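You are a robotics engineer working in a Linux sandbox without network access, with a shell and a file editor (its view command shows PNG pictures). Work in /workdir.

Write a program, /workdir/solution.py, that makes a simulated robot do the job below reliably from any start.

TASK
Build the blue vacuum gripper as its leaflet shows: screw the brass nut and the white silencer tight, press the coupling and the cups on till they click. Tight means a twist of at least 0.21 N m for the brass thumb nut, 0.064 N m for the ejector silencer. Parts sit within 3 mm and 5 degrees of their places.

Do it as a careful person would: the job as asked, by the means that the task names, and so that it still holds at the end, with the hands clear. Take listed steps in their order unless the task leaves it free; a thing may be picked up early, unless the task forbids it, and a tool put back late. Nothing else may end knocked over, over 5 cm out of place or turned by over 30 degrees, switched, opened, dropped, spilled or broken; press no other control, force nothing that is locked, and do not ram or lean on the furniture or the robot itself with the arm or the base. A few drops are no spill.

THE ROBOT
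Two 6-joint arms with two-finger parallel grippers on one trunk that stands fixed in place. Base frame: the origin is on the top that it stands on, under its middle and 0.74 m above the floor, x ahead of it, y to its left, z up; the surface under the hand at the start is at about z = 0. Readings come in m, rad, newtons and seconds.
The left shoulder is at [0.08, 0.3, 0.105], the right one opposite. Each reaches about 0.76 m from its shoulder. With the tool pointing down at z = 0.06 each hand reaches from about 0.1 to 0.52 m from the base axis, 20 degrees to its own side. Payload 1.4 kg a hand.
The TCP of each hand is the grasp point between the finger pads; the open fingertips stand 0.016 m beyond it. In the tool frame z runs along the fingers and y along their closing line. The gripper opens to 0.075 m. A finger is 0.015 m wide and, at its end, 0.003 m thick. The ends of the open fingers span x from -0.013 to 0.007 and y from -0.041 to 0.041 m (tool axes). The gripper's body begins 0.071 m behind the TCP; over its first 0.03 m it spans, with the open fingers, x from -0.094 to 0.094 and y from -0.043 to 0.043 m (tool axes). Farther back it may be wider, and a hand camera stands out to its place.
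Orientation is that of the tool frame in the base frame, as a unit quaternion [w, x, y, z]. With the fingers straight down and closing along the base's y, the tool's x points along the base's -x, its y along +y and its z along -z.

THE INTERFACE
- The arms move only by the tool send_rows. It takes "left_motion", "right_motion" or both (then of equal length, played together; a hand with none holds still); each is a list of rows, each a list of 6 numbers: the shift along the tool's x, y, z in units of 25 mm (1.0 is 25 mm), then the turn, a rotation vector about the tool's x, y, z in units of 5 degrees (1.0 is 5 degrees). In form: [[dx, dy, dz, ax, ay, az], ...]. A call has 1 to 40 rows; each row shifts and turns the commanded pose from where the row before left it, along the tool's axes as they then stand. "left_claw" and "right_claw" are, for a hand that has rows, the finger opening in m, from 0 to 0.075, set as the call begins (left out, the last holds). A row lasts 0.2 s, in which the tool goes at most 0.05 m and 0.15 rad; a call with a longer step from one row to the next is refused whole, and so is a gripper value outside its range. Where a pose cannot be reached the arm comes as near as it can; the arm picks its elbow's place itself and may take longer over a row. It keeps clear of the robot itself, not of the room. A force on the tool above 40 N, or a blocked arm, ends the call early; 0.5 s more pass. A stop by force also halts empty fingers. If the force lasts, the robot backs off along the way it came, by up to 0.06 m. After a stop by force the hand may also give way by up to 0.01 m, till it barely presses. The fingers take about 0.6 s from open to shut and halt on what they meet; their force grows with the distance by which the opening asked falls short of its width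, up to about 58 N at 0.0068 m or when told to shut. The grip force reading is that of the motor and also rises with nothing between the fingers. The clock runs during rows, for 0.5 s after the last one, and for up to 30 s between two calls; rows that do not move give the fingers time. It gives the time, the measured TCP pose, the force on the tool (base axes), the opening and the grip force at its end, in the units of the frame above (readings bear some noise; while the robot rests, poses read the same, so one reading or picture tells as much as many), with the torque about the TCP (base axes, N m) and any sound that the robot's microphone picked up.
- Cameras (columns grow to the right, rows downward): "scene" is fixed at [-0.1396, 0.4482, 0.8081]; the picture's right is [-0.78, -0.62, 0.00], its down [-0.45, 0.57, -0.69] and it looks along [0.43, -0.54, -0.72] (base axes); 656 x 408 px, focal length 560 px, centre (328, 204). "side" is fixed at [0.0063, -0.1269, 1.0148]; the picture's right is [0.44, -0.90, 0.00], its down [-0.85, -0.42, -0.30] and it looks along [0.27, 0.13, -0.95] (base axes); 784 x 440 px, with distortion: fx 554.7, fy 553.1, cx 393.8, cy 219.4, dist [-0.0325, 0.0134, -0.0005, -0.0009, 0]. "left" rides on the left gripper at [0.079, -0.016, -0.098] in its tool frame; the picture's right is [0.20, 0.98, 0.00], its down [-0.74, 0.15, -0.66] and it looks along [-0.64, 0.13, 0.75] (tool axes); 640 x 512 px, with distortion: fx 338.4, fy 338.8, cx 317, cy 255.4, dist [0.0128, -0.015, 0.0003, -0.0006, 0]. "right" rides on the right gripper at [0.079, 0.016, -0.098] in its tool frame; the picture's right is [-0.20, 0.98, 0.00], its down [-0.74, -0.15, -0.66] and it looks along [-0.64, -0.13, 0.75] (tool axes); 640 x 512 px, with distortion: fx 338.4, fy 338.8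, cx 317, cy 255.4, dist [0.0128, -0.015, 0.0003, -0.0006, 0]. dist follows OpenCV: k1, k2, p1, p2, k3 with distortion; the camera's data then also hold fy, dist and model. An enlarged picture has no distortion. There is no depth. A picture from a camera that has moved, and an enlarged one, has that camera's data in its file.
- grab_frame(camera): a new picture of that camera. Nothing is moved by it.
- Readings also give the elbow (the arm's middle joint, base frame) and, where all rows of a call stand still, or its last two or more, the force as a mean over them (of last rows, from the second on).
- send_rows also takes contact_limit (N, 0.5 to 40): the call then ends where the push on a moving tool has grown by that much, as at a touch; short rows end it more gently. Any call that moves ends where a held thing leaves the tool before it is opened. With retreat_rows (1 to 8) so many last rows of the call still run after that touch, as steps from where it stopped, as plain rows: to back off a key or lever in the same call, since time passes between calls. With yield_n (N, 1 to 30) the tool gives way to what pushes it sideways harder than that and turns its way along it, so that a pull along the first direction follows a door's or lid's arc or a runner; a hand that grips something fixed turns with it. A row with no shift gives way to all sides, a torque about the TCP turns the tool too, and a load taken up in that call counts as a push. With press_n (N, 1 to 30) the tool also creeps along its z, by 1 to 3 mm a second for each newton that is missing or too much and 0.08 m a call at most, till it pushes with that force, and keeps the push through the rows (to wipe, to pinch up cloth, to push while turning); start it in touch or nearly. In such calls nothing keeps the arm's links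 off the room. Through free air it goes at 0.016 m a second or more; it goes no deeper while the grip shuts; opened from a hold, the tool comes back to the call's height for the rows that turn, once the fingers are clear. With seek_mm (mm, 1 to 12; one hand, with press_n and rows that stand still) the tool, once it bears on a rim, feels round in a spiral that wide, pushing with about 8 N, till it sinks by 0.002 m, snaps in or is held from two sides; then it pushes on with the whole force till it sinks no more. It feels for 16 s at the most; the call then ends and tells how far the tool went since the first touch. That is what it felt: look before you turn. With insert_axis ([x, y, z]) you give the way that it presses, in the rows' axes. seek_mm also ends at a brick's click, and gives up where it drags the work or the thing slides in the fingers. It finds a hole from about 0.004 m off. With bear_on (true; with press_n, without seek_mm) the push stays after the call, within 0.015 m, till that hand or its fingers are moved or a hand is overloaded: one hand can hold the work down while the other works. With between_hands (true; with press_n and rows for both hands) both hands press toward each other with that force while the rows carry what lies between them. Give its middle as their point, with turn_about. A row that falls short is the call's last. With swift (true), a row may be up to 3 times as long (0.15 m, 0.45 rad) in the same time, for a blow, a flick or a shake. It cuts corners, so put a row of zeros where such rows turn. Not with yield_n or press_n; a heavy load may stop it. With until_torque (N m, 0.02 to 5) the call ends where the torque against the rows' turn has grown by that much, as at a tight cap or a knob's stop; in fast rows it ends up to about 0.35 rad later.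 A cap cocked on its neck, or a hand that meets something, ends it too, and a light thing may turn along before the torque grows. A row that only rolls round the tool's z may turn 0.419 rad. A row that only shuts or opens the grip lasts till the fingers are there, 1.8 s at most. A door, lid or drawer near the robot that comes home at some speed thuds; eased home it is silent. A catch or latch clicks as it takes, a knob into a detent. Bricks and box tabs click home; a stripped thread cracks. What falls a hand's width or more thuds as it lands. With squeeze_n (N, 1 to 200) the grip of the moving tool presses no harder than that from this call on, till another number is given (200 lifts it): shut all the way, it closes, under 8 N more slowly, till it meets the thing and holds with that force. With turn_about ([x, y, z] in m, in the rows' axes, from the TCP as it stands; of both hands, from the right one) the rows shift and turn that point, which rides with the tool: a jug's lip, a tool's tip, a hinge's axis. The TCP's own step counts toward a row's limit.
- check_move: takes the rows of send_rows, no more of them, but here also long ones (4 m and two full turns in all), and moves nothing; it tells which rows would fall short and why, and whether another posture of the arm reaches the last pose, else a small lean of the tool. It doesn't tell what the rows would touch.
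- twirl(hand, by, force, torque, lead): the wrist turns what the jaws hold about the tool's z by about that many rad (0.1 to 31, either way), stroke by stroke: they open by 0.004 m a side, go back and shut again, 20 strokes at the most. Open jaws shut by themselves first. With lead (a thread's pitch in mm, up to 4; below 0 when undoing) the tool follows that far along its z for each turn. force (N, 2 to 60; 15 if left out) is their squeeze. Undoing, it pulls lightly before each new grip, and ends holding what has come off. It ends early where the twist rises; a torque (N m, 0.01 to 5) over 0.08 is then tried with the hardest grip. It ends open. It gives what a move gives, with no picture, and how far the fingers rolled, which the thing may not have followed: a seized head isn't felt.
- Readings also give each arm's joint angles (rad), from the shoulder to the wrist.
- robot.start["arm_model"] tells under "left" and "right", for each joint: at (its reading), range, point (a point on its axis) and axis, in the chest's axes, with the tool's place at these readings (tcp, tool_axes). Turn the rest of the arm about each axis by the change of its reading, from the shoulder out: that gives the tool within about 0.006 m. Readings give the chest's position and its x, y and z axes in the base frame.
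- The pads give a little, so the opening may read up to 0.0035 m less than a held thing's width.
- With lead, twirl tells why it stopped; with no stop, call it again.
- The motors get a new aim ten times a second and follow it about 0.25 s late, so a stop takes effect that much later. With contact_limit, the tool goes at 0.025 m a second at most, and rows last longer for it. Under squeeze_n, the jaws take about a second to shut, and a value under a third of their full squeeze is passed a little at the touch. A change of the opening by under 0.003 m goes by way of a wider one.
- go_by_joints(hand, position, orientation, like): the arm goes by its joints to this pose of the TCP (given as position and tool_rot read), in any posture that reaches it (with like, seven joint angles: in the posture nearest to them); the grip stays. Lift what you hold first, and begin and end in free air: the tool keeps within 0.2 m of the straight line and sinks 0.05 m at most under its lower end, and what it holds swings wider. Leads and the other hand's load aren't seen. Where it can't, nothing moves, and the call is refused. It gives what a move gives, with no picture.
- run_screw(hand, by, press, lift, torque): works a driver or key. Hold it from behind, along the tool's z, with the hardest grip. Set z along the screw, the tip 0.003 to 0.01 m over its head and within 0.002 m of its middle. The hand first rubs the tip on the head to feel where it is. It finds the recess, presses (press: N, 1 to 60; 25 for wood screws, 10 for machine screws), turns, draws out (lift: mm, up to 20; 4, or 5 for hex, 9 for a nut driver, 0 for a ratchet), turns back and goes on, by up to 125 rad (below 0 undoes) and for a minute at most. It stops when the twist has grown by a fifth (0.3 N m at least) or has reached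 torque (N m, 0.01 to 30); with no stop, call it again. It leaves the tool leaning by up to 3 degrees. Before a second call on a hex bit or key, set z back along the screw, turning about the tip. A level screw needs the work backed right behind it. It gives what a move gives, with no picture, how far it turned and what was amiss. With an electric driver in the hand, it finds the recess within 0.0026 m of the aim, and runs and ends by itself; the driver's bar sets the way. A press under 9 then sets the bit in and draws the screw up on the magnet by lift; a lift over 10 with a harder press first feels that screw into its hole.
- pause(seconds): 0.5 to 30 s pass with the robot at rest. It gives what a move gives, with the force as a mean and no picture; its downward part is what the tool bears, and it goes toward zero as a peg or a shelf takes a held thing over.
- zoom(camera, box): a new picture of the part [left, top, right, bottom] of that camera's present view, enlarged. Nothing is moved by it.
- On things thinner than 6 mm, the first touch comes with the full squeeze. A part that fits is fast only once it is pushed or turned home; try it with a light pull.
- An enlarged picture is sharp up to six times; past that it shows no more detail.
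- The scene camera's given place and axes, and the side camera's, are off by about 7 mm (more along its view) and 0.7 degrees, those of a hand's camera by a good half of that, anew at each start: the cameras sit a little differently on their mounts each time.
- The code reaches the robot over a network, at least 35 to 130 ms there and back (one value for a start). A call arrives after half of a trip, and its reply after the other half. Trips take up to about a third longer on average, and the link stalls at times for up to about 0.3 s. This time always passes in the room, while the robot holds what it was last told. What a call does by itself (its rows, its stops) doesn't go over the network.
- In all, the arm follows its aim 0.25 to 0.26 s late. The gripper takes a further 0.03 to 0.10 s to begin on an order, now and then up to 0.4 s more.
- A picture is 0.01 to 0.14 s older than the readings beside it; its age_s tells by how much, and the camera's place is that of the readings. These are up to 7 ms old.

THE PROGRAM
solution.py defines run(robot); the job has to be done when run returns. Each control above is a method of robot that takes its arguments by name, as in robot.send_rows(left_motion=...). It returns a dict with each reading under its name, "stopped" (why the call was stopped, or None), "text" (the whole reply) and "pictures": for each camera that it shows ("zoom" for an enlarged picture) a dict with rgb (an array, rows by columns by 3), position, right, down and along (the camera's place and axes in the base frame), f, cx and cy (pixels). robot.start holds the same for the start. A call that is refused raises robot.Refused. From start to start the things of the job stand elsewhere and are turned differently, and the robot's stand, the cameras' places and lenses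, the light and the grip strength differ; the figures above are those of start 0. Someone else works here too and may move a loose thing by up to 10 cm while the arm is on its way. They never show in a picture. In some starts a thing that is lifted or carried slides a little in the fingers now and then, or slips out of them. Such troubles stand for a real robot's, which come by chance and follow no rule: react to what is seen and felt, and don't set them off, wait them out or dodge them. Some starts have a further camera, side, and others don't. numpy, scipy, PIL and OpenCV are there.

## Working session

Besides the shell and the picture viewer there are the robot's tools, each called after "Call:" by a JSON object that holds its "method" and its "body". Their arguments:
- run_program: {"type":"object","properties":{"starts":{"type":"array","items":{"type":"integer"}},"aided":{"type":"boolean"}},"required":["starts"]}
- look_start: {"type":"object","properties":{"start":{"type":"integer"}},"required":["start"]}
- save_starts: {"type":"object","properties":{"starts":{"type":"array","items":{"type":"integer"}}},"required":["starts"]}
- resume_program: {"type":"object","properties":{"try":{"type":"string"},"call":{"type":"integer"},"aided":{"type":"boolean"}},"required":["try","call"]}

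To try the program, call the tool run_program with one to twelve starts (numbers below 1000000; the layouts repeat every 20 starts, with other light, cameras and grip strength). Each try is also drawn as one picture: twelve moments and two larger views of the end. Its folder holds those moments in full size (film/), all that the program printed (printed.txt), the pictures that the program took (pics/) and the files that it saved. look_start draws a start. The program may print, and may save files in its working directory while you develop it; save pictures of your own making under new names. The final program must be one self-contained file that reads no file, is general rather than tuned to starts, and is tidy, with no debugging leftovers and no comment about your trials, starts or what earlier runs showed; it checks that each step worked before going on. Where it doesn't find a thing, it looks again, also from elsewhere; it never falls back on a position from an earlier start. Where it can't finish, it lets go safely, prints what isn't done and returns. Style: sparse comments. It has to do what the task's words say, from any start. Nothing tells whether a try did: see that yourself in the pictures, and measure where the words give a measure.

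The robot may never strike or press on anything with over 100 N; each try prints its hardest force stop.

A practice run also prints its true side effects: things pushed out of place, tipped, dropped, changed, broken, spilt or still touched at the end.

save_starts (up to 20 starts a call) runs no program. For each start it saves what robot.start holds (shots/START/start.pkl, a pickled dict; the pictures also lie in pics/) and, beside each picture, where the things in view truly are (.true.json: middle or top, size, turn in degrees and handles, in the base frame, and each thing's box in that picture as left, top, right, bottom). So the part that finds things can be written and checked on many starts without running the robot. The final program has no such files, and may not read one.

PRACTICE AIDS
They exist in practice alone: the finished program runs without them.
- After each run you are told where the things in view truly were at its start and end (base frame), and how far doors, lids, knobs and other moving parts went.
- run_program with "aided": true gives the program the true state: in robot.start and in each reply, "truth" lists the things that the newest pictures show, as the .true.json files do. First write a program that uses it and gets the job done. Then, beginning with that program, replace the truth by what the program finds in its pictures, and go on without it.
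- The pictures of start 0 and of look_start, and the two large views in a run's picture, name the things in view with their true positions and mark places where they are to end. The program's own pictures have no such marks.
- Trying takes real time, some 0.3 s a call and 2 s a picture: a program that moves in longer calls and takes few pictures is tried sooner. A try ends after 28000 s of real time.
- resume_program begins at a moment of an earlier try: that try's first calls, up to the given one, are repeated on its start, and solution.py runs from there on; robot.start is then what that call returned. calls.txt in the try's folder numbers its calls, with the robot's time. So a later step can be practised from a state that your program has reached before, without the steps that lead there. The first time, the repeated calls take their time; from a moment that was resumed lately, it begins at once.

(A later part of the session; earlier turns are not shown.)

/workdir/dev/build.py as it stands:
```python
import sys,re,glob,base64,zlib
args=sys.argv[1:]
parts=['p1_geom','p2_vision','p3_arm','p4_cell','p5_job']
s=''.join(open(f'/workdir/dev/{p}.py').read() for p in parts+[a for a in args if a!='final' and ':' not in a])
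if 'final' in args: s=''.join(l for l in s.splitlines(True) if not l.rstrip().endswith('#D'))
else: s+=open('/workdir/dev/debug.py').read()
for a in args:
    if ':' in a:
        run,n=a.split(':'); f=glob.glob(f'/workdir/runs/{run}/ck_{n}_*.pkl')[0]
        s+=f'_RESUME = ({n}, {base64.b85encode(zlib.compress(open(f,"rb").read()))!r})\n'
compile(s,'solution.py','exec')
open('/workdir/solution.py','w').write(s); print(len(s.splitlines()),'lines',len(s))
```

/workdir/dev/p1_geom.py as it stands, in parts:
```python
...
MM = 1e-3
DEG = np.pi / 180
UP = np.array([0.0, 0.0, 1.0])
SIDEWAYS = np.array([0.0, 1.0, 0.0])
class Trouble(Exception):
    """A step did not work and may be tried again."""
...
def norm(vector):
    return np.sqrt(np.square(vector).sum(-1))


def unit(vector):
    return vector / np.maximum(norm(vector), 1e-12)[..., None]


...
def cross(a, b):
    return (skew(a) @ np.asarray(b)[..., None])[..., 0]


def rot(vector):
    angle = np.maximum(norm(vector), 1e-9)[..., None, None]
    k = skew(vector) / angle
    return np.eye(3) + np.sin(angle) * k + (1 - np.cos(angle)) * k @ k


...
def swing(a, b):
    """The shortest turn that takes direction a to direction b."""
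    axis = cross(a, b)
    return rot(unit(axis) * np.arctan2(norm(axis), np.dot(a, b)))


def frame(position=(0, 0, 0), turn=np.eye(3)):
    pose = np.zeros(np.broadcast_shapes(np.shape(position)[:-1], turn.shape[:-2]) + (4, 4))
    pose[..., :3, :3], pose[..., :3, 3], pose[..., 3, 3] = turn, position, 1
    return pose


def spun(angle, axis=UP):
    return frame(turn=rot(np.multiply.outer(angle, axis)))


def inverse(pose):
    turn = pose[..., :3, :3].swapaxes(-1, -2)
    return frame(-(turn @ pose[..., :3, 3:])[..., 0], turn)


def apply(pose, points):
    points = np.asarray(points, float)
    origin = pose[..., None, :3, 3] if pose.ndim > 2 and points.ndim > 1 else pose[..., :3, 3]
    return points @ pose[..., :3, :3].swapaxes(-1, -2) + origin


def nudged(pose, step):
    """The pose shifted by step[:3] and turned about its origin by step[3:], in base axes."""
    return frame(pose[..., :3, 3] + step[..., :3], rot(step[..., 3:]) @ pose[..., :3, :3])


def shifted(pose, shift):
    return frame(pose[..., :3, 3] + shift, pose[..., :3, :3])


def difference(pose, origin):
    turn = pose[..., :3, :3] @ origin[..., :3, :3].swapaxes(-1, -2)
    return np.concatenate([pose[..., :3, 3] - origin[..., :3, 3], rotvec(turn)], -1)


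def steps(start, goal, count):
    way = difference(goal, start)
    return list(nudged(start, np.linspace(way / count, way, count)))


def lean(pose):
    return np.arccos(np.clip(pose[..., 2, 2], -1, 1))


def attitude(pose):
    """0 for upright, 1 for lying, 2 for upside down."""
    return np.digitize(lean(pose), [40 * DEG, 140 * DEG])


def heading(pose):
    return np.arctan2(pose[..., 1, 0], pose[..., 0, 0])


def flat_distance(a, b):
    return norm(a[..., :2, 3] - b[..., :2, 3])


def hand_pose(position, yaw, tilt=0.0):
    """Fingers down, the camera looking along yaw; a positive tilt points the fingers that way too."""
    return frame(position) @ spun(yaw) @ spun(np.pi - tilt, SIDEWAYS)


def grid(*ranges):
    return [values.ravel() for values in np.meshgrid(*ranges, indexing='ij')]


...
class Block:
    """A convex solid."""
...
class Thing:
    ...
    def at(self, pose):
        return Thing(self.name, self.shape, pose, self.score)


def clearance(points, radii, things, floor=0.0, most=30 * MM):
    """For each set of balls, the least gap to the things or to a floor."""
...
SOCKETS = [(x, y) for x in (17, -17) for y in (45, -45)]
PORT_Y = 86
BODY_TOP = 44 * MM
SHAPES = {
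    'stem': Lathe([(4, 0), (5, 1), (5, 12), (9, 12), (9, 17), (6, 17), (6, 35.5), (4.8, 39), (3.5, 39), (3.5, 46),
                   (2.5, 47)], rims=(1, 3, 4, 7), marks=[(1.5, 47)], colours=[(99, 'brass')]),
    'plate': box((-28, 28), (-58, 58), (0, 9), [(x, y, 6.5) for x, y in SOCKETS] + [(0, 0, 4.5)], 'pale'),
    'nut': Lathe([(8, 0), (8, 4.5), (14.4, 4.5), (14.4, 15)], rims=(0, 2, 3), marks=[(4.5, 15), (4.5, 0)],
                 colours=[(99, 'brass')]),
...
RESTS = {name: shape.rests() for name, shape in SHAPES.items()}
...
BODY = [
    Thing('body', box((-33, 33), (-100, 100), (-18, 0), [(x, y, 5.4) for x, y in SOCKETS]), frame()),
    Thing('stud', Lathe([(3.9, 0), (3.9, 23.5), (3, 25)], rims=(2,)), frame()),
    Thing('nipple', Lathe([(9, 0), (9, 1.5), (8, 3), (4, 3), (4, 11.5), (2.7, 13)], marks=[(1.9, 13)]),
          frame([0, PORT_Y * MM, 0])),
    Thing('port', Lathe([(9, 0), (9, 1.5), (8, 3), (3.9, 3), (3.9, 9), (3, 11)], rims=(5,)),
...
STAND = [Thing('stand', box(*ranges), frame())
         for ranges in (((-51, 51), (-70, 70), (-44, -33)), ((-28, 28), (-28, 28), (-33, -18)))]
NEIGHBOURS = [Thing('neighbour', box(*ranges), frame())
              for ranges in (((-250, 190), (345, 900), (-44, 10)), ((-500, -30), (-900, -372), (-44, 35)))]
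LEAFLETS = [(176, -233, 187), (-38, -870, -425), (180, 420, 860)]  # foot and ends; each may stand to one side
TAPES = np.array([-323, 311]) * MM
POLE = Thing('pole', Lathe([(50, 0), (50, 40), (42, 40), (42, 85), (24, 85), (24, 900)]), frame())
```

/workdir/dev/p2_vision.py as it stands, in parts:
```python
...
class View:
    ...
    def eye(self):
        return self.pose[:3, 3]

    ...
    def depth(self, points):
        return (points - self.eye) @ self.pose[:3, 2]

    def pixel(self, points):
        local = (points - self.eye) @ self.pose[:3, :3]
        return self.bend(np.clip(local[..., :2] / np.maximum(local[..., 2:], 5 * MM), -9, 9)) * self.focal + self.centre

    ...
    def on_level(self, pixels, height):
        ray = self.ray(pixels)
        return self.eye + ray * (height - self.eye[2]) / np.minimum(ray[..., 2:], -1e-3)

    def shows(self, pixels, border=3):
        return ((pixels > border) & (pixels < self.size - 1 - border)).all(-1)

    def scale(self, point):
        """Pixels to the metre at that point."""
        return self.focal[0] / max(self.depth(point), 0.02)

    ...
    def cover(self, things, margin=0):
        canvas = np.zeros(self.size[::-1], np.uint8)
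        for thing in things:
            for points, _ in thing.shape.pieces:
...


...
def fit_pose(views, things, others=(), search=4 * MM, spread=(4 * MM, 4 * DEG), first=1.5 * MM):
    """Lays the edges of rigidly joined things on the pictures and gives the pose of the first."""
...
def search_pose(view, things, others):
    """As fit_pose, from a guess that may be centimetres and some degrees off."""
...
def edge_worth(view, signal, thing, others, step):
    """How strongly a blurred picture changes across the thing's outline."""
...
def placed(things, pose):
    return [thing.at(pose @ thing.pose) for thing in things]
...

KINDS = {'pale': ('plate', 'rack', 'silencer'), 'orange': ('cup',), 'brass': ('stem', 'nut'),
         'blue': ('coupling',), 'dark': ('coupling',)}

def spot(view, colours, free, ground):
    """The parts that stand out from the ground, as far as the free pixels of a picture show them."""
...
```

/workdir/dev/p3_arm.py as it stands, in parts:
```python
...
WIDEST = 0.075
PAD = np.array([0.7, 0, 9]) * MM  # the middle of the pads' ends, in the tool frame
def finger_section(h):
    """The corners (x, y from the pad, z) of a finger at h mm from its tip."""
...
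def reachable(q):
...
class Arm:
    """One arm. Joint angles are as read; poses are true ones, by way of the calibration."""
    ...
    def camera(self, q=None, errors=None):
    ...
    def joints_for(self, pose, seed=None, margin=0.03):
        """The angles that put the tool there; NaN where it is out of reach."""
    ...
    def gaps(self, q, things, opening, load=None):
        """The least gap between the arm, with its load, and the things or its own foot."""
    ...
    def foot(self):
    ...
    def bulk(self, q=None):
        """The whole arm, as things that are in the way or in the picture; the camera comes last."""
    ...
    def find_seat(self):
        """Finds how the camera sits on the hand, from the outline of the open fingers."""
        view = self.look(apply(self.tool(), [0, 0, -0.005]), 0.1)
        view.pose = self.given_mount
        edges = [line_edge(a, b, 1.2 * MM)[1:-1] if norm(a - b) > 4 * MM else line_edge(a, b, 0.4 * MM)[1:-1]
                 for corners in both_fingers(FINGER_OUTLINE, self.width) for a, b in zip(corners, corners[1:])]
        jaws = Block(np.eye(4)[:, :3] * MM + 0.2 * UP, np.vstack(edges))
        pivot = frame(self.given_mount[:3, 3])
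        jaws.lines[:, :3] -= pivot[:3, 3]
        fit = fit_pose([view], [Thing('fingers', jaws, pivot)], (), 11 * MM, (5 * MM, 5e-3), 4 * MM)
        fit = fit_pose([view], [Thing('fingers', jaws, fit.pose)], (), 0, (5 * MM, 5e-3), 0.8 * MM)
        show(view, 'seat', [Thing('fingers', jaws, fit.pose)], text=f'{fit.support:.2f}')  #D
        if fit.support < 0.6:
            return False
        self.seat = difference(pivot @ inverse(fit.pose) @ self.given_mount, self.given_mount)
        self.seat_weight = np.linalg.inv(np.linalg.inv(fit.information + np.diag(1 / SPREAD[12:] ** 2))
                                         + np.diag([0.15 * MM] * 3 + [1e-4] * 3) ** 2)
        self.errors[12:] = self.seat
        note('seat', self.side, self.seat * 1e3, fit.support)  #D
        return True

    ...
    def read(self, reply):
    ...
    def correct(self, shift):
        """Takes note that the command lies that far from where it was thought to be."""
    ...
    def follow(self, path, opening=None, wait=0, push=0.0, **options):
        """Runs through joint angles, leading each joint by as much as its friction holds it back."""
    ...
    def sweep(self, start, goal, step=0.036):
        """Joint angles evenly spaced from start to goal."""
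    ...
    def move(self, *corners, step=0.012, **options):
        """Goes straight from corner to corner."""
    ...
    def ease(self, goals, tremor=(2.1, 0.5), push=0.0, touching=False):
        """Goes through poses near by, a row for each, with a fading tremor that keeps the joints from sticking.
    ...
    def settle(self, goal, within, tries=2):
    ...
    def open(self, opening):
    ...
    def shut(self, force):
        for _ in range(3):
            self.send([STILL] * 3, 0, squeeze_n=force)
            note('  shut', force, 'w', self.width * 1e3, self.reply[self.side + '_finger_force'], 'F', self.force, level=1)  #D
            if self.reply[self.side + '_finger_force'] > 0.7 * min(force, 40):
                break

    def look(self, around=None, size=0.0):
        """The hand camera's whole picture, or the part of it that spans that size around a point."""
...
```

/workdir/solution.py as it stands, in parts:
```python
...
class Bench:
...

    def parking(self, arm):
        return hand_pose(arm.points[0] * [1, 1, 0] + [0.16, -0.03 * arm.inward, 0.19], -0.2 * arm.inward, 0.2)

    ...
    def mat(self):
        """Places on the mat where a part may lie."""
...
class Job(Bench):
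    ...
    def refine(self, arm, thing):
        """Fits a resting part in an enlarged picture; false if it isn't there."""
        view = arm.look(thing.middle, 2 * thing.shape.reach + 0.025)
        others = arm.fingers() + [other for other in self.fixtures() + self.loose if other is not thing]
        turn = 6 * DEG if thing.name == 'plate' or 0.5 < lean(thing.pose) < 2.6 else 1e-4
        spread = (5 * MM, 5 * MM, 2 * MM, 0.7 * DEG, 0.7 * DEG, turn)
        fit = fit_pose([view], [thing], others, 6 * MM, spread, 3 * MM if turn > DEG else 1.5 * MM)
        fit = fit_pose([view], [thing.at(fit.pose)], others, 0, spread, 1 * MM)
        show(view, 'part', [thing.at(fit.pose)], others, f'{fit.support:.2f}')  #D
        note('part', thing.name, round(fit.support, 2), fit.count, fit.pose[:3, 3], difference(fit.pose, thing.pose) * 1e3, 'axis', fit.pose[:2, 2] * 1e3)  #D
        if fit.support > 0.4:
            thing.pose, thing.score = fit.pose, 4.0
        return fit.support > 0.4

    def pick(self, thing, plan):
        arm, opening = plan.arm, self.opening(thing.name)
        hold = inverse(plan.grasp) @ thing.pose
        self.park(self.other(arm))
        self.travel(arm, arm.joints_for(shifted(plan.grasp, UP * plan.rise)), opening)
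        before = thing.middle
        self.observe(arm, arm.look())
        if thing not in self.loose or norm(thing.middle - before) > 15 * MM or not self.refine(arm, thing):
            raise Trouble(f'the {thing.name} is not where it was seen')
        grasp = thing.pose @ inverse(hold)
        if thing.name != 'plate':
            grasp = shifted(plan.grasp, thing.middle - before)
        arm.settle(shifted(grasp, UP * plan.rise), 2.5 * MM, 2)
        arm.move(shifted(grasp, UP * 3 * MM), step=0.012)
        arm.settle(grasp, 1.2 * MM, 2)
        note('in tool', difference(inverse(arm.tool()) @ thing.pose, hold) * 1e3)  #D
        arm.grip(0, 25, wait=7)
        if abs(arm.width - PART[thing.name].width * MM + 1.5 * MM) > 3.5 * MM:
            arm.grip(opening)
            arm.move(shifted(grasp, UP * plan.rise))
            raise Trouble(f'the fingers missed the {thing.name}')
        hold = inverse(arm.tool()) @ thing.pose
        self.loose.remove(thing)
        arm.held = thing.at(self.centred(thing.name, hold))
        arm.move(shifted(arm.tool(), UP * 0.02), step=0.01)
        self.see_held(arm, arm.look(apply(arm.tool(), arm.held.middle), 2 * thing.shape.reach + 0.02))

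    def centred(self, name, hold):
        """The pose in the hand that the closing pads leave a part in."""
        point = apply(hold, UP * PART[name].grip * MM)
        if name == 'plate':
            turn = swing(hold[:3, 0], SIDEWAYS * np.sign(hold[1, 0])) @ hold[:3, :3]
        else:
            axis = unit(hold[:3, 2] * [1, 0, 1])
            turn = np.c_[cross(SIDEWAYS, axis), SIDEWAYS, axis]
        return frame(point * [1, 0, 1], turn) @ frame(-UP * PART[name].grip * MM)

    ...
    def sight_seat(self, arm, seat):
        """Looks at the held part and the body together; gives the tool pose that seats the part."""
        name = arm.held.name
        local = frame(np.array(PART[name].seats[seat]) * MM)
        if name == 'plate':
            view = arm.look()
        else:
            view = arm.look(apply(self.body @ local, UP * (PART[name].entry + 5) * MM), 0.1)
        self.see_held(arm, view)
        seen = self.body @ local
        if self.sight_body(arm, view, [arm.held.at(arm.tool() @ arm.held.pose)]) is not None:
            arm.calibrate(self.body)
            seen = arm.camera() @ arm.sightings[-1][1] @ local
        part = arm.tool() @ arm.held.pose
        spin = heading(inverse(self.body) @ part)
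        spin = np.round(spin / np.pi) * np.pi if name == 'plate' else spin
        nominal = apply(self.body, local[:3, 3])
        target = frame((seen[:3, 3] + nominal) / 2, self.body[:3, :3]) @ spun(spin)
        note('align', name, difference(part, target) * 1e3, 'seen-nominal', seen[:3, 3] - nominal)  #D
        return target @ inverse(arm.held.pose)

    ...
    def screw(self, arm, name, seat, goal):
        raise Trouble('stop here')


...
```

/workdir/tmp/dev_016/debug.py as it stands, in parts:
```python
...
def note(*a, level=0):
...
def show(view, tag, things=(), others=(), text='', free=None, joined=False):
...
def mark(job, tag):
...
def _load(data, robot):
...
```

```bash
cd /workdir; cat > dev/p4_cell.py <<'E'


# ---------------------------------------------------------------- the bench

class Leaflet:
    """A card that leans back from its foot. Where it stands is narrowed down as it comes into view."""
    SHIFTS = np.array(grid(np.arange(-28, 29, 4), np.arange(-60, 61, 5), [0])).T * MM

    def __init__(self, foot, right, left):
        section = ((0, -44), (130, 225), (195, -44))
        self.corners = np.array([(foot + x, y, z) for y in (right, left) for x, z in section]) * MM
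        along = np.linspace(right + 10, left - 10, 20)
        marks = [(foot + 5, y, -34, 1) for y in along] + [(foot - 8, y, -44, -1) for y in along]
        marks += [(foot + 10, end + way * side * step, -24, side) for end, way in ((right, 1), (left, -1))
                  for side in (1, -1) for step in range(3, 40, 6)]
        marks = np.array(marks, float)
        self.marks, self.pale = marks[:, :3] * MM + self.SHIFTS[:, None], marks[:, 3]
        self.votes = np.zeros(len(self.SHIFTS))
        self.update()

    def update(self):
        x, y, _ = self.SHIFTS[self.votes > self.votes.max() - 3].T
        margins = np.array([(x.min() - 5 * MM, end, 0) for end in (y.min() - 4 * MM, y.max() + 4 * MM)])
        self.thing = Thing('leaflet', Block((self.corners + margins[:, None]).reshape(-1, 3)), frame())

    def observe(self, view, body, colours, free):
        points = apply(body, self.marks)
        wrong = np.where(self.pale > 0, view.lookup(colours['mat'] & free, points),
                         view.lookup(colours['pale'] & free, points))
        self.votes -= wrong.sum(1)
        self.update()


class Bench:
    """What is known of the bench, and the ways of the arms over it."""

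    def __init__(self, robot):
        self.arms = [Arm(robot, side) for side in ('right', 'left')]
        self.body = None
        self.fitted = []  # parts on the body, in its frame
        self.loose = []
        self.leaflets = [Leaflet(*place) for place in LEAFLETS]
        self.places = self.doubt = None  # places on the mat, and how much each still needs a look
        self.outlooks, self.visited = {}, []

    def assembly(self):
        return placed(BODY + STAND + self.fitted, self.body)

    def fixtures(self):
        if self.body is None:
            return [POLE]
        return [POLE] + self.assembly() + placed(NEIGHBOURS + [card.thing for card in self.leaflets], self.body)

    def other(self, arm):
        return self.arms[arm is self.arms[0]]

    def obstacles(self, arm, but=None):
        """What is in this arm's way while the other one is parked."""
        other = self.other(arm)
        return self.fixtures() + [thing for thing in self.loose if thing is not but] + other.bulk(self.parking(other))

    # -- moving about

    def parking(self, arm, aside=True):
        bearing = -arm.inward * (0.9 if aside and self.body is not None else 0.2)
        return arm.joints_for(hand_pose(arm.points[0] * [1, 1, 0] + rot(UP * bearing) @ [0.16, 0, 0.19], bearing, 0.2))

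    def raised(self, arm, q):
        """Joint angles over q, with the hand leaning outward as far as the wrist needs it."""
        tool = arm.tool(q)
        outward = cross(unit((tool[:3, 3] - arm.points[0]) * [1, 1, 0]), UP)
        rise, tilt = grid([0.02, 0.045, 0.075, 0.11], np.array([0, 5, 10, 16, 24, 34]) * DEG)
        options = arm.joints_for(nudged(tool, np.c_[np.outer(rise, UP), np.outer(tilt, outward)]), q)
        return [row[reachable(row)][0] for row in options.reshape(4, -1, 6) if reachable(row).any()]

    def route(self, arm, goal, opening):
        """Corners of a short free way to the goal, if possible higher than any loose part can stand."""
        things = self.fixtures() + self.loose + self.other(arm).bulk()
        ends = np.array([arm.q, goal])
        room, places = arm.gaps(ends, things, opening, arm.held), arm.tool(ends)[:, :3, 3]
        known = {}

        def free(a, b):
            key = a.tobytes() + b.tobytes()
            if key not in known:
                path = arm.sweep(a, b, 0.012)
                far = norm(arm.tool(path)[:, None, :3, 3] - places)
                need = np.minimum((0.8 * room - 1 * MM + 0.2 * far).min(1), 12 * MM)
                need = np.minimum(need, room.min() + need.clip(0))
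                known[key] = (arm.gaps(path, things, opening, arm.held) > need).all()
            return known[key]

        def length(way):
            corners = arm.tool(np.array(way))[:, :3, 3]
            return len(way) + norm(np.diff(corners, axis=0)).sum() + 0.3 * (corners[1:-1, 2] < 0.07).sum()

        starts, goals = ([q] + self.raised(arm, q) for q in ends)
        folded = [np.r_[q[0], self.parking(arm)[1:5], q[5]] for q in ends]
        ways = [[ends[0], a, b, goal] for a in starts for b in goals]
        ways += [[ends[0], a, *middle, b, goal] for a in starts[1:] or starts for b in goals[1:] or goals
                 for middle in (folded[:1], folded[1:], [np.mean(folded, axis=0)], folded)]
        for way in sorted(ways, key=length):
            legs = [(a, b) for a, b in zip(way, way[1:]) if (a != b).any()]
            if all(free(a, b) for a, b in sorted(legs, key=lambda leg: norm(leg[0] - leg[1]))):
                return [b for _, b in legs]
        raise Trouble(f'no free way for the {arm.side} arm')

    def go(self, arm, goal, opening=None):
        if not reachable(goal):
            raise Trouble(f'the {arm.side} arm cannot reach the place')
        way = self.route(arm, goal, max(arm.width, opening or 0))
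        note('travel', arm.side, len(way), arm.tool(goal)[:3, 3], level=1)  #D
        for corner in way:
            arm.follow(arm.sweep(arm.q, corner, 0.025 if arm.held else 0.036), opening, wait=1)

    def park(self, arm):
        if np.abs(self.parking(arm) - arm.q).max() > 0.1:
            self.go(arm, self.parking(arm))

    def travel(self, arm, goal, opening=None):
        self.park(self.other(arm))
        self.go(arm, goal, opening)

    # -- finding the body

    def sight_body(self, arm, view, others, wide=False):
        """Fits the body in a hand camera's picture and adds that to the arm's sightings."""
        things = placed(BODY, self.body)
        others = others + arm.fingers() + placed(self.fitted, self.body)
        fit = fit_pose([view], things, others, 5 * MM, (5 * MM, 1.5 * DEG), 2.5 * MM)
        if wide and fit.support < 0.75:
            fit = max(fit, search_pose(view, things, others), key=lambda fit: fit.support)
        fit = fit_pose([view], placed(BODY, fit.pose), others, 0, (5 * MM, 2 * DEG), 1 * MM)
        show(view, 'body', placed(BODY, fit.pose), others, f'{fit.support:.2f} {fit.count}')  #D
        note('body', arm.side, round(fit.support, 2), fit.count, difference(fit.pose, self.body) * 1e3)  #D
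        if fit.support < 0.55 or fit.count < (60 if wide else 40):
            return None
        spread = 2 * np.linalg.inv(fit.information + np.eye(6)) + np.diag([0.4 * MM] * 3 + [2e-3] * 3) ** 2
        arm.sightings.append((view.q, inverse(view.pose) @ fit.pose, np.linalg.cholesky(np.linalg.inv(spread)).T))
        return fit.pose

    def guess_body(self, view):
        """The pose of the biggest blue top that is about as long as the body."""
        _, labels = cv2.connectedComponents(view.colours()['blue'].astype(np.uint8))
        best, pose = 0, None
        for k in np.flatnonzero(np.bincount(labels.ravel())[1:] > 500) + 1:
            points = view.on_level(np.argwhere(labels == k)[:, ::-1], BODY_TOP - 3 * MM)[:, :2]
            middle, size, angle = cv2.minAreaRect(points.astype(np.float32))
            if 0.16 < max(size) < 0.27 and 0.05 < min(size) < 0.13 and len(points) > best:
                yaw = (angle + 90 * (size[0] > size[1]) + 90) % 180 - 90
                best, pose = len(points), frame([*middle, BODY_TOP]) @ spun(yaw * DEG)
        return pose

    def find_body(self):
        arm = self.arms[0]
        for reach, bearing, yaw, tilt in ((0.17, 30, 40, 15), (0.17, 55, 65, 15), (0.2, 10, 15, 15), (0.24, 40, 40, 25),
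                                          (0.2, 55, 40, 5), (0.2, 20, 60, 5), (0.28, 55, 70, 25)):
            place = arm.points[0] * [1, 1, 0] + rot(UP * bearing * DEG) @ [reach, 0, 0.17]
            self.go(arm, arm.joints_for(hand_pose(place, yaw * DEG, tilt * DEG)))
            view = arm.look()
            show(view, 'find')  #D
            arm.seated = arm.seated or arm.find_seat()
            self.body = self.guess_body(view)
            if self.body is not None:
                seen = self.sight_body(arm, arm.look(self.body[:3, 3], 0.22), [], wide=True)
                if seen is not None:
                    self.body = arm.calibrate(frame([*seen[:2, 3], BODY_TOP]), free=True)
                    return
            self.body = None
        raise Trouble('the blue body was not found')

    def calibrate(self, arm):
        """Views the body from three postures that differ as much as they can."""
        q, cameras = self.viewpoints(arm)
        marks = apply(self.body, BODY[0].shape.corners[:4])
        worth = []
        for arm.lens.pose in cameras:
            pixels = arm.lens.pixel(marks)
            shown = arm.lens.shows(pixels, 25) & (pixels[:, 1] < 235) & (arm.lens.depth(marks) > 0.05)
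            way = arm.lens.eye - self.body[:3, 3]
            worth.append(shown.mean() ** 2 * unit(way)[2] / max(norm(way), 0.2))
        worth = np.array(worth)
        for _ in range(8):
            if len(arm.sightings) >= 3 and arm.seated:
                break
            novelty = np.min([norm(q - seen[0]) for seen in arm.sightings] + [np.ones(len(q))], axis=0)
            best = np.argmax(worth * novelty)
            worth[norm(q - q[best]) < 0.2] = 0
            try:
                self.travel(arm, q[best])
            except Trouble:
                continue
            arm.seated = arm.seated or arm.find_seat()
            if self.sight_body(arm, arm.look(self.body[:3, 3], 0.2), [], wide=True) is not None:
                first = arm is self.arms[0]
                self.body = arm.calibrate(frame([*self.body[:2, 3], BODY_TOP]) if first else self.body, free=first)
                self.observe(arm)
        note('calibrated', arm.side, arm.errors * 1e3, difference(self.body, frame()) * 1e3)  #D
        if len(arm.sightings) < 2 or not arm.seated:
            raise Trouble(f'the {arm.side} hand could not be calibrated on the body')

    # -- finding the parts

    def viewpoints(self, arm):
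        """Free postures high over the mat, and where the camera is in each."""
        if arm not in self.outlooks:
            reach, bearing, yaw, tilt, height = grid([0.16, 0.24, 0.32, 0.4], np.arange(-45, 106, 15) * arm.inward,
                                                     np.arange(-90, 91, 30), [0, 0.3], [0.145, 0.2])
            places = arm.points[0] * [1, 1, 0] + (rot(np.outer(bearing * DEG, UP))[..., 0].T * reach).T
            q = arm.joints_for(hand_pose(places + np.outer(height, UP), (bearing + yaw) * DEG, tilt), margin=0.06)
            q = q[reachable(q)]
            self.outlooks[arm] = q[arm.gaps(q, self.obstacles(arm), WIDEST) > 25 * MM]
        return self.outlooks[arm], arm.camera(self.outlooks[arm])

    def room(self, points, things):
        """How far each place on the mat is from the fixtures and those things."""
        things = things + self.fixtures() + [arm.foot()[0] for arm in self.arms]
        return clearance(points[:, None] + np.outer([0, 0.02], UP), np.zeros(1), things, -1, 0.1)

    def lay_out_mat(self):
        x, y = grid(np.arange(-0.36, 0.26, 0.02), np.arange(TAPES[0] - 0.01, TAPES[1] + 0.02, 0.02))
        points = apply(self.body, np.c_[x, y, np.full(len(x), 0.012 - BODY_TOP)])
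        self.places = points[(self.room(points, []) > 0) & (points[:, 0] > -0.02)]
        self.doubt = np.ones(len(self.places))

    def masks(self, arm, view, colours):
        """Which pixels nothing known stands in front of, and which of them show the mat."""
        own = arm.bulk()[:-1] + ([arm.held.at(arm.tool() @ arm.held.pose)] if arm.held else [])
        free = ~view.cover(own + self.other(arm).bulk() + [POLE] + self.assembly(), 5)
        for card in self.leaflets:
            card.observe(view, self.body, colours, free)
        points = view.on_level(np.moveaxis(np.indices(view.size[::-1])[::-1], 0, -1), 0)
        across = apply(inverse(self.body), points)[..., 1]
        ground = free & ~view.cover(self.fixtures(), 5) & (norm(points - view.eye) < 0.6) & (points[..., 0] > -0.06)
        ground &= (across > TAPES[0] - 0.08) & (across < TAPES[1] + 0.08)
        for tape in TAPES:
            near = colours['brass'] & ground & (np.abs(across - tape) < 0.02)
            if near.any() and np.ptp(points[near][:, 0]) > 0.07:
                colours['brass'] &= np.abs(across - np.median(across[near])) > 7.5 * MM
        return free, ground

    def observe(self, arm):
        """Updates the loose parts from a whole picture."""
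        view = arm.look()
        colours = view.colours()
        free, ground = self.masks(arm, view, colours)
        others = arm.fingers() + self.assembly()

        def confirmed(thing):
            """Whether the thing's edges are where they should be; a flat thing is moved onto them."""
            flat = thing.name in ('plate', 'rack')
            spread = (5 * MM, 5 * MM, 1 * MM, 0.3 * DEG, 0.3 * DEG, 8 * DEG if flat else 1e-4)
            fit = fit_pose([view], [thing], others, (8 if flat else 4) * MM, spread, (5 if flat else 1.5) * MM)
            if flat and fit.support > 0.65 and fit.count > 55:
                thing.pose = fit.pose
            return fit.support > 0.65 and fit.count > 30

        for old in self.loose:
            if old.name in ('plate', 'rack') and view.lookup(free, old.middle) and confirmed(old):
                free &= ~view.cover([old], 4)
        found = [thing for thing in spot(view, colours, free, ground) if norm(thing.middle - view.eye) < 0.5]
        for old in list(self.loose):
            twin = next((new for new in found if norm(new.middle - old.middle) < 22 * MM), None)
            if twin is None:
                inner = (apply(old.pose, old.shape.corners) + 3 * old.middle) / 4
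                if view.lookup(colours['mat'] & free, inner).mean() > 0.7 and not confirmed(old):
                    self.loose.remove(old)
            elif twin.name == old.name:
                if twin.score > old.score * (0.6 if norm(twin.middle - old.middle) > 12 * MM else 1):
                    old.pose, old.score = twin.pose, twin.score
                found.remove(twin)
            elif twin.score > old.score and not confirmed(old):
                self.loose.remove(old)
            else:
                found.remove(twin)
        for thing in found:
            thing.score *= 1.3 if confirmed(thing) else 1
        self.loose += found
        self.doubt[view.lookup(ground, self.places, 8) & view.lookup(free, self.places + 0.02 * UP, 8)
                   & (norm(self.places - view.eye) < 0.45)] = 0
        show(view, 'observe', self.loose, free=ground)  #D
        note('observe', arm.side, round(self.doubt.sum()), [f'{t.name[:3]}{lean(t.pose) / DEG:.0f}' for t in self.loose])  #D

    def in_view(self, arm):
        """The places on the mat that the arm's lens should show past the fingers and the body."""
        pixels, way = arm.lens.pixel(self.places), arm.lens.eye - self.places
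        beside = (pixels[:, 1] < 185) | (pixels[:, 1] < 330) & (np.abs(pixels[:, 0] - 320 + 45 * arm.inward) > 210)
        over = apply(inverse(self.body), self.places + way * 0.025 / way[:, 2:])
        return arm.lens.shows(pixels, 25) & beside & (norm(way) < 0.42) & (BODY[0].shape.gap(over) > 0.012)

    def survey(self, enough, least):
        """Looks over the doubtful places until enough() holds or no view is worth that much."""
        for _ in range(16):
            if enough():
                break
            options = []
            for arm in self.arms:
                for q, arm.lens.pose in zip(*self.viewpoints(arm)):
                    shown = self.in_view(arm)
                    again = sum(arm is other and norm(q - seen) < 0.4 for other, seen in self.visited)
                    options.append((self.doubt @ shown / (1 + 0.1 * norm(q - arm.q) + 2 * again), arm, q, shown))
            worth, arm, q, shown = max(options, key=lambda option: option[0])
            if worth < least:
                break
            self.visited.append((arm, q))
            try:
                self.travel(arm, q, WIDEST)
            except Trouble:
                continue
            self.doubt[shown] *= 0.3
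            self.observe(arm)
        return enough()

    def suspect(self, point, reach):
        """Calls for new looks around a point."""
        self.doubt = np.maximum(self.doubt, 3 / (1 + (norm(self.places - point) / reach) ** 4))

    def start(self):
        for arm in self.arms:
            arm.move(hand_pose(arm.tool()[:3, 3] * [0.65, 1, 0] + 0.14 * UP, 0.0), step=0.036, opening=WIDEST)
            self.park(arm)
        self.find_body()
        self.lay_out_mat()
        for arm in self.arms:
            self.calibrate(arm)
E
python - <<'E'
s=open('/workdir/dev/p2_vision.py').read()
a="""    def scale(self, point):"""
b="""    def lookup(self, mask, points, border=3):
        \"\"\"Which of the points fall on the mask.\"\"\"
        pixels = self.pixel(points)
        u, v = np.moveaxis(np.clip(pixels, 0, self.size - 1).astype(int), -1, 0)
        return self.shows(pixels, border) & (self.depth(points) > 0.05) & mask[v, u]

"""
assert s.count(a)==1
open('/workdir/dev/p2_vision.py','w').write(s.replace(a,b+a))
s=open('/workdir/dev/p4_cell.py').read()
s=s.replace("def parking(self, arm, aside=True):","def parking(self, arm):").replace("(0.9 if aside and self.body is not None else 0.2)","(0.2 if self.body is None else 0.9)")
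open('/workdir/dev/p4_cell.py','w').write(s)
E
cat > dev/p5_job.py <<'E'


# ---------------------------------------------------------------- the parts

class Kind:
    """How a part is handled; lengths are given in mm, angles in degrees."""

    def __init__(self, seats, grip, width, entry, caught, tilt=32, topple=20, clicks=False, twist=0.0, rough=1):
        self.seats = frame(np.array(seats) * MM)  # where its foot ends up on the body
        self.grip, self.width = grip * MM, width * MM  # the height on it where the pads close, and its width there
        self.opening = min(self.width + 14 * MM, WIDEST)
        self.entry = entry * MM  # how far over its seat it first meets its mate
        self.caught = caught * MM  # lower than this, it has found its way in
        self.tilt = tilt * DEG  # how far the hand may lean at the seat
        self.topple = topple * DEG  # how far it may lean when let go on the mat
        self.clicks, self.twist = clicks, twist
        self.rough = rough * MM  # how closely its edges can be fitted


PART = {
    'stem': Kind([(x, y, -12) for x, y in SOCKETS], 30, 12, 12, 8.5, tilt=70, topple=5),
    'plate': Kind([(0, 0, 5)], 8.5, 56, 30, 15, topple=0),
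    'nut': Kind([(0, 0, 14)], 12, 29.4, 11, 10, tilt=4, twist=0.21, rough=2.5),
    'silencer': Kind([(0, -PORT_Y, 3)], 19, 17.2, 8, 6.2, tilt=4, twist=0.064),
    'coupling': Kind([(0, PORT_Y, 3)], 13, 17, 10, 8.9, clicks=True),
    'cup': Kind([(x, y, 27) for x, y in SOCKETS], 19, 26, 8, 5, clicks=True),
}
HOVER = 7 * MM
LEAD = 1.25 * MM / (2 * np.pi)
TILTS = np.array([0, 10, 20, -10, 30, -20, 37, -30, -37, -43, 43]) * DEG
PECKS = np.array([(0, 0), (0, 0), (1.2, 0), (-1.2, 0), (0, 1.2), (0, -1.2), (2.4, 0), (-2.4, 0)]) * MM


def centred(name, hold):
    """The pose in the hand that the closing pads leave a part in."""
    if name == 'plate':
        turn = swing(hold[:3, 0], SIDEWAYS * np.sign(hold[1, 0])) @ hold[:3, :3]
    else:
        axis = unit(hold[:3, 2] * [1, 0, 1])
        turn = np.c_[cross(SIDEWAYS, axis), SIDEWAYS, axis]
    return frame(apply(hold, UP * PART[name].grip) * [1, 0, 1], turn) @ frame(-UP * PART[name].grip)


def on_mat(name, poses, place):
    """The poses shifted so that the part touches the mat with its middle over the place."""
    middle, low = apply(poses, SHAPES[name].centre), apply(poses, SHAPES[name].corners)[..., 2].min(-1)
    return shifted(poses, (place - middle) * [1, 1, 0] - np.multiply.outer(low, UP))


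@dataclass
class Plan:
    cost: float
    arm: Arm
    grasp: np.ndarray
    rise: float
    hold: np.ndarray
    release: np.ndarray = None  # where the part is let go on the mat, if it can't go straight to a seat
    rest: np.ndarray = None  # and how it then lies


class Planner(Bench):
    """Chooses arms, grips and ways of setting parts down."""

    def __init__(self, robot):
        super().__init__(robot)
        self.setbacks = 0
        self.dice = np.random.default_rng(0)

    def rate(self, arm, tools, rise, opening, but=None):
        """The cost of working at each tool pose, coming from that far above; setbacks shuffle the costs."""
        cost = np.full(len(tools), np.inf)
        q = arm.joints_for(shifted(tools[:, None], np.outer([0, 0.5, 1], UP) * rise), margin=0.04)
        ok = np.flatnonzero(reachable(q).all(1))
        if len(ok):
            gap = arm.gaps(q[ok], self.obstacles(arm, but), opening).min(1)
            spare = np.minimum(q[ok] - arm.limits[:, 0], arm.limits[:, 1] - q[ok]).min((1, 2))
            cost[ok] = np.where(gap > 1.5 * MM, 12 * MM / gap.clip(MM, 14 * MM) + 0.15 * q[ok, 0, 5] ** 2
                                + 0.1 / spare.clip(0.04, 0.2), np.inf)
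        return cost + (np.pi - lean(tools)) / (20 * DEG) + self.dice.uniform(0, self.setbacks, len(tools))

    def grasps(self, thing):
        """The ways of taking a part where it lies, those with an upright hand first."""
        kind, axis = PART[thing.name], thing.pose[:3, 2]
        if thing.name == 'plate':
            yaws = heading(thing.pose) + np.array([-90, 90]) * DEG
        elif attitude(thing.pose) == 1:
            yaws = np.arctan2(axis[1], axis[0]) + np.array([0, np.pi])
        else:
            yaws = np.arange(-180, 180, 15) * DEG
        ground = max(apply(thing.pose, thing.shape.corners)[:, 2].min(), 0)
        for tilt in TILTS:
            tools = hand_pose(apply(thing.pose, UP * kind.grip), yaws, tilt) @ frame(-PAD)
            tips = apply(tools[0], finger_section(0))[:, 2].min()
            tools = shifted(tools, UP * max(ground + 1.5 * MM - tips, 0))
            rise = thing.top + 10 * MM - tips
            for arm in self.arms:
                cost = self.rate(arm, tools, rise, kind.opening, thing)
                for k in np.argsort(cost)[:2 if len(yaws) == 2 else 1]:
                    if np.isfinite(cost[k]):
                        yield Plan(cost[k], arm, tools[k], rise, centred(thing.name, inverse(tools[k]) @ thing.pose))

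    def free_seats(self, name):
        taken = [thing.pose for thing in self.fitted if thing.name == name]
        return [seat for seat in PART[name].seats if all(flat_distance(seat, pose) > 10 * MM for pose in taken)]

    def stroke(self, arm, name, hold):
        """The cost and the spins of the longest free clockwise turn of a part on its thread."""
        kind, spins = PART[name], -np.arange(0, 720, 8) * DEG
        tools = self.body @ kind.seats[0] @ spun(spins[:45]) @ inverse(hold)
        cost = np.tile(self.rate(arm, tools, kind.entry + HOVER, kind.opening), 2)
        options = [(cost[k:k + count].mean() + 40 / count, spins[k:k + count])
                   for k in range(45) for count in range(9, 27, 2)]
        return min(options, key=lambda option: option[0])

    def placing(self, arm, name, hold):
        """The cost of fitting a part that is held so, and its pose on the body for that."""
        kind = PART[name]
        if np.pi - lean(hold) > kind.tilt:
            return np.inf, None
        if kind.twist:
            cost, spins = self.stroke(arm, name, hold)
            return cost, kind.seats[0] @ spun(spins[0])
        spins = spun(np.arange(0, 360, 180 if name == 'plate' else 15) * DEG)
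        seats = np.concatenate([seat @ spins for seat in self.free_seats(name)])
        cost = self.rate(arm, self.body @ seats @ inverse(hold), kind.entry + HOVER, kind.width + 8 * MM)
        return cost.min(), seats[cost.argmin()]

    def direct(self, thing):
        """The best plan that takes a part straight to a seat, or None."""
        best = None
        for plan in self.grasps(thing):
            if best is not None and best.cost < 3.5 + (np.pi - lean(plan.grasp)) / (10 * DEG):
                break
            plan.cost += self.placing(plan.arm, thing.name, plan.hold)[0]
            if plan.cost < (np.inf if best is None else best.cost):
                best = plan
        return best

    def spots(self, thing, near):
        """Free places on the mat for a part, well apart, the nearest first."""
        need, chosen = thing.shape.reach + 20 * MM, []
        free = self.room(self.places, [other for other in self.loose if other is not thing]) > need
        places = self.places[free]
        unsure = (norm(places[:, None] - self.places) < need) @ self.doubt.clip(0, 1)
        for place in places[np.argsort(norm(places - near) + 0.05 * unsure)]:
            if all(norm(place - other) > 0.055 for other in chosen):
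                chosen.append(place)
        return chosen[:14]

    def landings(self, thing, plan, place, wanted):
        """The ways of setting a part down at a place in one of the wanted attitudes, the cheapest first."""
        kind = PART[thing.name]
        leans = np.unique(lean(RESTS[thing.name]).round(3))
        rests, slack, yaws = grid(np.unique(np.r_[leans, -leans]), np.unique(np.linspace(-1, 1, 5) * kind.topple),
                                  np.arange(0, 360, 15) * DEG)
        release, rest = (on_mat(thing.name, spun(yaws) @ spun(a, SIDEWAYS), place) for a in (rests + slack, rests))
        tools = release @ inverse(plan.hold)
        ok = np.flatnonzero(np.isin(attitude(rest), wanted) & (lean(tools) > 125 * DEG))
        if not len(ok):
            return []
        cost = self.rate(plan.arm, tools[ok], 15 * MM, kind.width + 9 * MM, thing) + np.abs(slack[ok]) / (5 * DEG)
        return [replace(plan, cost=plan.cost + cost[k], release=release[ok[k]], rest=rest[ok[k]])
                for k in np.argsort(cost) if np.isfinite(cost[k])]

    def relays(self, thing, wanted):
        """For each free spot, the ways of moving a part there, the cheapest first."""
        plans = list(self.grasps(thing))
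        if wanted == attitude(thing.pose):
            plans = sorted(plans, key=lambda plan: plan.cost)[:3]
        for place in self.spots(thing, self.body[:3, 3] - [0.11, 0, 0]) if plans else []:
            yield sorted((way for plan in plans for way in self.landings(thing, plan, place, wanted)),
                         key=lambda way: way.cost)

    def righting(self, thing):
        """A plan that brings a fallen part a quarter turn nearer to upright, or None."""
        if attitude(thing.pose):
            return next((ways[0] for ways in self.relays(thing, attitude(thing.pose) - 1) if ways), None)

    def shifting(self, thing):
        """A plan that moves a part to where more can be done with it, or None."""
        index, tries = self.loose.index(thing), 0
        try:
            for ways in self.relays(thing, attitude(thing.pose)):
                for way in ways[:24:4] if attitude(thing.pose) == 1 else ways[:1]:
                    moved = self.loose[index] = thing.at(way.rest)
                    if self.direct(moved) or self.righting(moved):
                        return way
                    self.loose[index], tries = thing, tries + 1
                if tries > 16:
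                    return None
        finally:
            self.loose[index] = thing

    def choose(self, name):
        """The next part of that kind to take, and the plan for it."""
        things = [thing for thing in self.loose if thing.name == name]
        things.sort(key=lambda thing: (attitude(thing.pose), flat_distance(thing.pose, self.body)))
        for method in (self.direct, self.righting, self.shifting):
            for thing in things:
                plan = method(thing)
                if plan is not None:
                    note('PLAN', name, method.__name__, thing.middle, plan.arm.side, round(plan.cost, 1), 'tilt', round(180 - lean(plan.grasp) / DEG), None if plan.rest is None else plan.rest[:3, 3])  #D
                    return thing, plan
        for thing in things:
            self.loose.remove(thing)
            self.suspect(thing.middle, 0.04)
        raise Trouble(f'no hand can take the {name}')


# ---------------------------------------------------------------- the job

class Job(Planner):

    # -- taking a part

    def refine(self, arm, thing):
        """Fits a resting part in an enlarged picture; false if it isn't there."""
        view = arm.look(thing.middle, 2 * thing.shape.reach + 0.025)
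        others = arm.fingers() + [other for other in self.fixtures() + self.loose if other is not thing]
        round_, rough = thing.name != 'plate' and attitude(thing.pose) != 1, PART[thing.name].rough
        spread = (5 * MM, 5 * MM, 2 * MM, 0.7 * DEG, 0.7 * DEG, 1e-4 if round_ else 8 * DEG)
        centre, fits = frame(thing.shape.centre), []
        for turn in (0, np.pi) if thing.name != 'plate' else (0,):
            guess = thing.at(thing.pose @ centre @ spun(turn, SIDEWAYS) @ inverse(centre))
            fit = fit_pose([view], [guess], others, 7 * MM, spread, max(rough, (1.5 if round_ else 3) * MM))
            fits.append(fit_pose([view], [thing.at(fit.pose)], others, 0, spread, rough))
        fit = fits[-1] if fits[-1].support > fits[0].support + 0.1 else fits[0]
        show(view, 'part', [thing.at(fit.pose)], others, f'{fit.support:.2f}')  #D
        note('part', thing.name, [round(f.support, 2) for f in fits], fit.count, fit.pose[:3, 3], difference(fit.pose, thing.pose) * 1e3)  #D
        if fit.support > 0.5:
            thing.pose, thing.score = fit.pose, 4.0
        return fit.support > 0.5

    def pick(self, thing, plan):
        arm, kind, before = plan.arm, PART[thing.name], thing.pose
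        self.travel(arm, arm.joints_for(shifted(plan.grasp, UP * plan.rise)), kind.opening)
        found = self.refine(arm, thing)
        thing.score = 4.0 * found
        self.observe(arm)
        if not found and not (thing in self.loose and thing.score and self.refine(arm, thing)):
            self.loose = [other for other in self.loose if other is not thing]
            self.suspect(thing.middle, 0.1)
            raise Trouble(f'the {thing.name} is not where it was seen')
        grasp = thing.pose @ inverse(before) @ plan.grasp
        if norm(difference(grasp, plan.grasp)[3:]) > 15 * DEG or not np.isfinite(
                self.rate(arm, grasp[None], plan.rise, kind.opening - 2 * MM, thing)[0]):
            raise Trouble(f'the {thing.name} needs another grip')
        arm.settle(shifted(grasp, UP * plan.rise), 3 * MM, 1)
        arm.move(shifted(grasp, UP * 2 * MM))
        arm.settle(grasp, 1.5 * MM)
        note('in tool', difference(inverse(arm.tool()) @ thing.pose, inverse(grasp) @ thing.pose) * 1e3)  #D
        arm.shut(28)
        arm.held = thing.at(centred(thing.name, inverse(arm.tool()) @ thing.pose))
        self.loose = [other for other in self.loose if other is not thing]
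        if not self.holds(arm):
            arm.open(kind.opening)
            self.suspect(thing.middle, 0.06)
            arm.move(shifted(grasp, UP * plan.rise))
            raise Trouble(f'the fingers missed the {thing.name}')
        arm.move(shifted(arm.tool(), UP * 0.02), step=0.01)
        self.see_held(arm, arm.look(apply(arm.tool(), arm.held.middle), 2 * thing.shape.reach + 0.02))

    def holds(self, arm):
        return arm.held is not None and -8 * MM < arm.width - PART[arm.held.name].width < 2.5 * MM

    def see_held(self, arm, view):
        """Fits the held part in a picture, in the tool frame; it may have slid or turned between the pads."""
        if not self.holds(arm):
            raise Trouble(f'the {arm.held.name} slipped out')
        world, view.pose = view.pose, inverse(arm.tool()) @ view.pose
        fingers, rough = arm.fingers(frame()), max(PART[arm.held.name].rough, 1.2 * MM)
        spread = (1.5 * MM, 0.3 * MM, 1.5 * MM, 0.5 * DEG, 3 * DEG, 0.3 * DEG)
        fits = [fit_pose([view], [arm.held], fingers, 0, spread, rough)]
        if fits[0].support < 0.55:
            step = 0.8 * MM * view.scale(arm.held.middle)
            signal = cv2.GaussianBlur(view.signal, (0, 0), 0.6 * step)
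            slides = zip(*grid(np.arange(-4, 5, 2) * MM, np.arange(-4, 11, 2) * MM, np.arange(-24, 25, 8) * DEG))
            guesses = [arm.held.at(frame(PAD + [x, 0, z]) @ spun(turn, SIDEWAYS) @ frame(-PAD) @ arm.held.pose)
                       for x, z, turn in slides]
            for guess in sorted(guesses, key=lambda guess: -edge_worth(view, signal, guess, fingers, step))[:4]:
                guess = guess.at(fit_pose([view], [guess], fingers, 0, spread, 2.5 * MM).pose)
                fits.append(fit_pose([view], [guess], fingers, 0, spread, rough))
        fit = max(fits, key=lambda fit: fit.support + 0.1 * (fit is fits[0]))
        show(view, 'held', [arm.held.at(fit.pose)], fingers, f'{fit.support:.2f}')  #D
        note('held', arm.held.name, [round(f.support, 2) for f in fits], fit.count, fit.pose[:3, 3], difference(fit.pose, arm.held.pose) * 1e3, 'axis', fit.pose[:2, 2] * 1e3)  #D
        view.pose = world
        if fit.support > 0.4:
            arm.held = arm.held.at(fit.pose)

    # -- setting a part down

    def release(self, arm, rise=0.03):
        arm.ease([arm.tool()] * 4, (1.5, 0.5), touching=True)
        arm.open(arm.width + 10 * MM)
        arm.move(shifted(arm.tool(), UP * rise))

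    def set_down(self, arm, plan):
        self.travel(arm, arm.joints_for(shifted(plan.release @ inverse(arm.held.pose), UP * 15 * MM)))
        self.see_held(arm, arm.look(apply(arm.tool(), arm.held.middle), 2 * arm.held.shape.reach + 0.02))
        thing, goal = arm.held.at(plan.rest), plan.release @ inverse(arm.held.pose)
        arm.ease(steps(arm.tool(), goal, 7) + [goal] * 4, (1.8, 0.6), np.linspace(0, 1.5, 11), touching=True)
        thing.pose, thing.score = shifted(thing.pose, self.miss(arm, goal) * [1, 1, 0]), 0.5
        self.loose.append(thing)
        self.release(arm, thing.top + 5 * MM)

    def put_away(self, arm):
        """Sets the held part down at the nearest free spot, upright if possible."""
        plan = Plan(0, arm, None, 0, arm.held.pose)
        for wanted in (0, (1, 2)):
            for place in self.spots(arm.held, arm.tool()[:3, 3]):
                ways = self.landings(arm.held, plan, place, wanted)
                if ways:
                    return self.set_down(arm, ways[0])
        raise Trouble(f'there is no place for the {arm.held.name}')

    # -- fitting a part

    def miss(self, arm, goal):
        """Where the held part's foot is, from where that tool pose would put it."""
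        return apply(arm.tool() - goal, arm.held.pose[:3, 3])

    def sight_seat(self, arm, seat):
        """Looks at the held part and the body together; gives the tool pose that seats the part."""
        name = arm.held.name
        view = arm.look() if name == 'plate' else arm.look(apply(self.body @ seat, UP * PART[name].entry), 0.115)
        self.see_held(arm, view)
        target = self.body @ seat
        if self.sight_body(arm, view, [arm.held.at(arm.tool() @ arm.held.pose)]) is not None:
            arm.calibrate(self.body)
            seen = arm.camera() @ arm.sightings[-1][1] @ seat
            note('seen-nominal', (seen - target)[:3, 3])  #D
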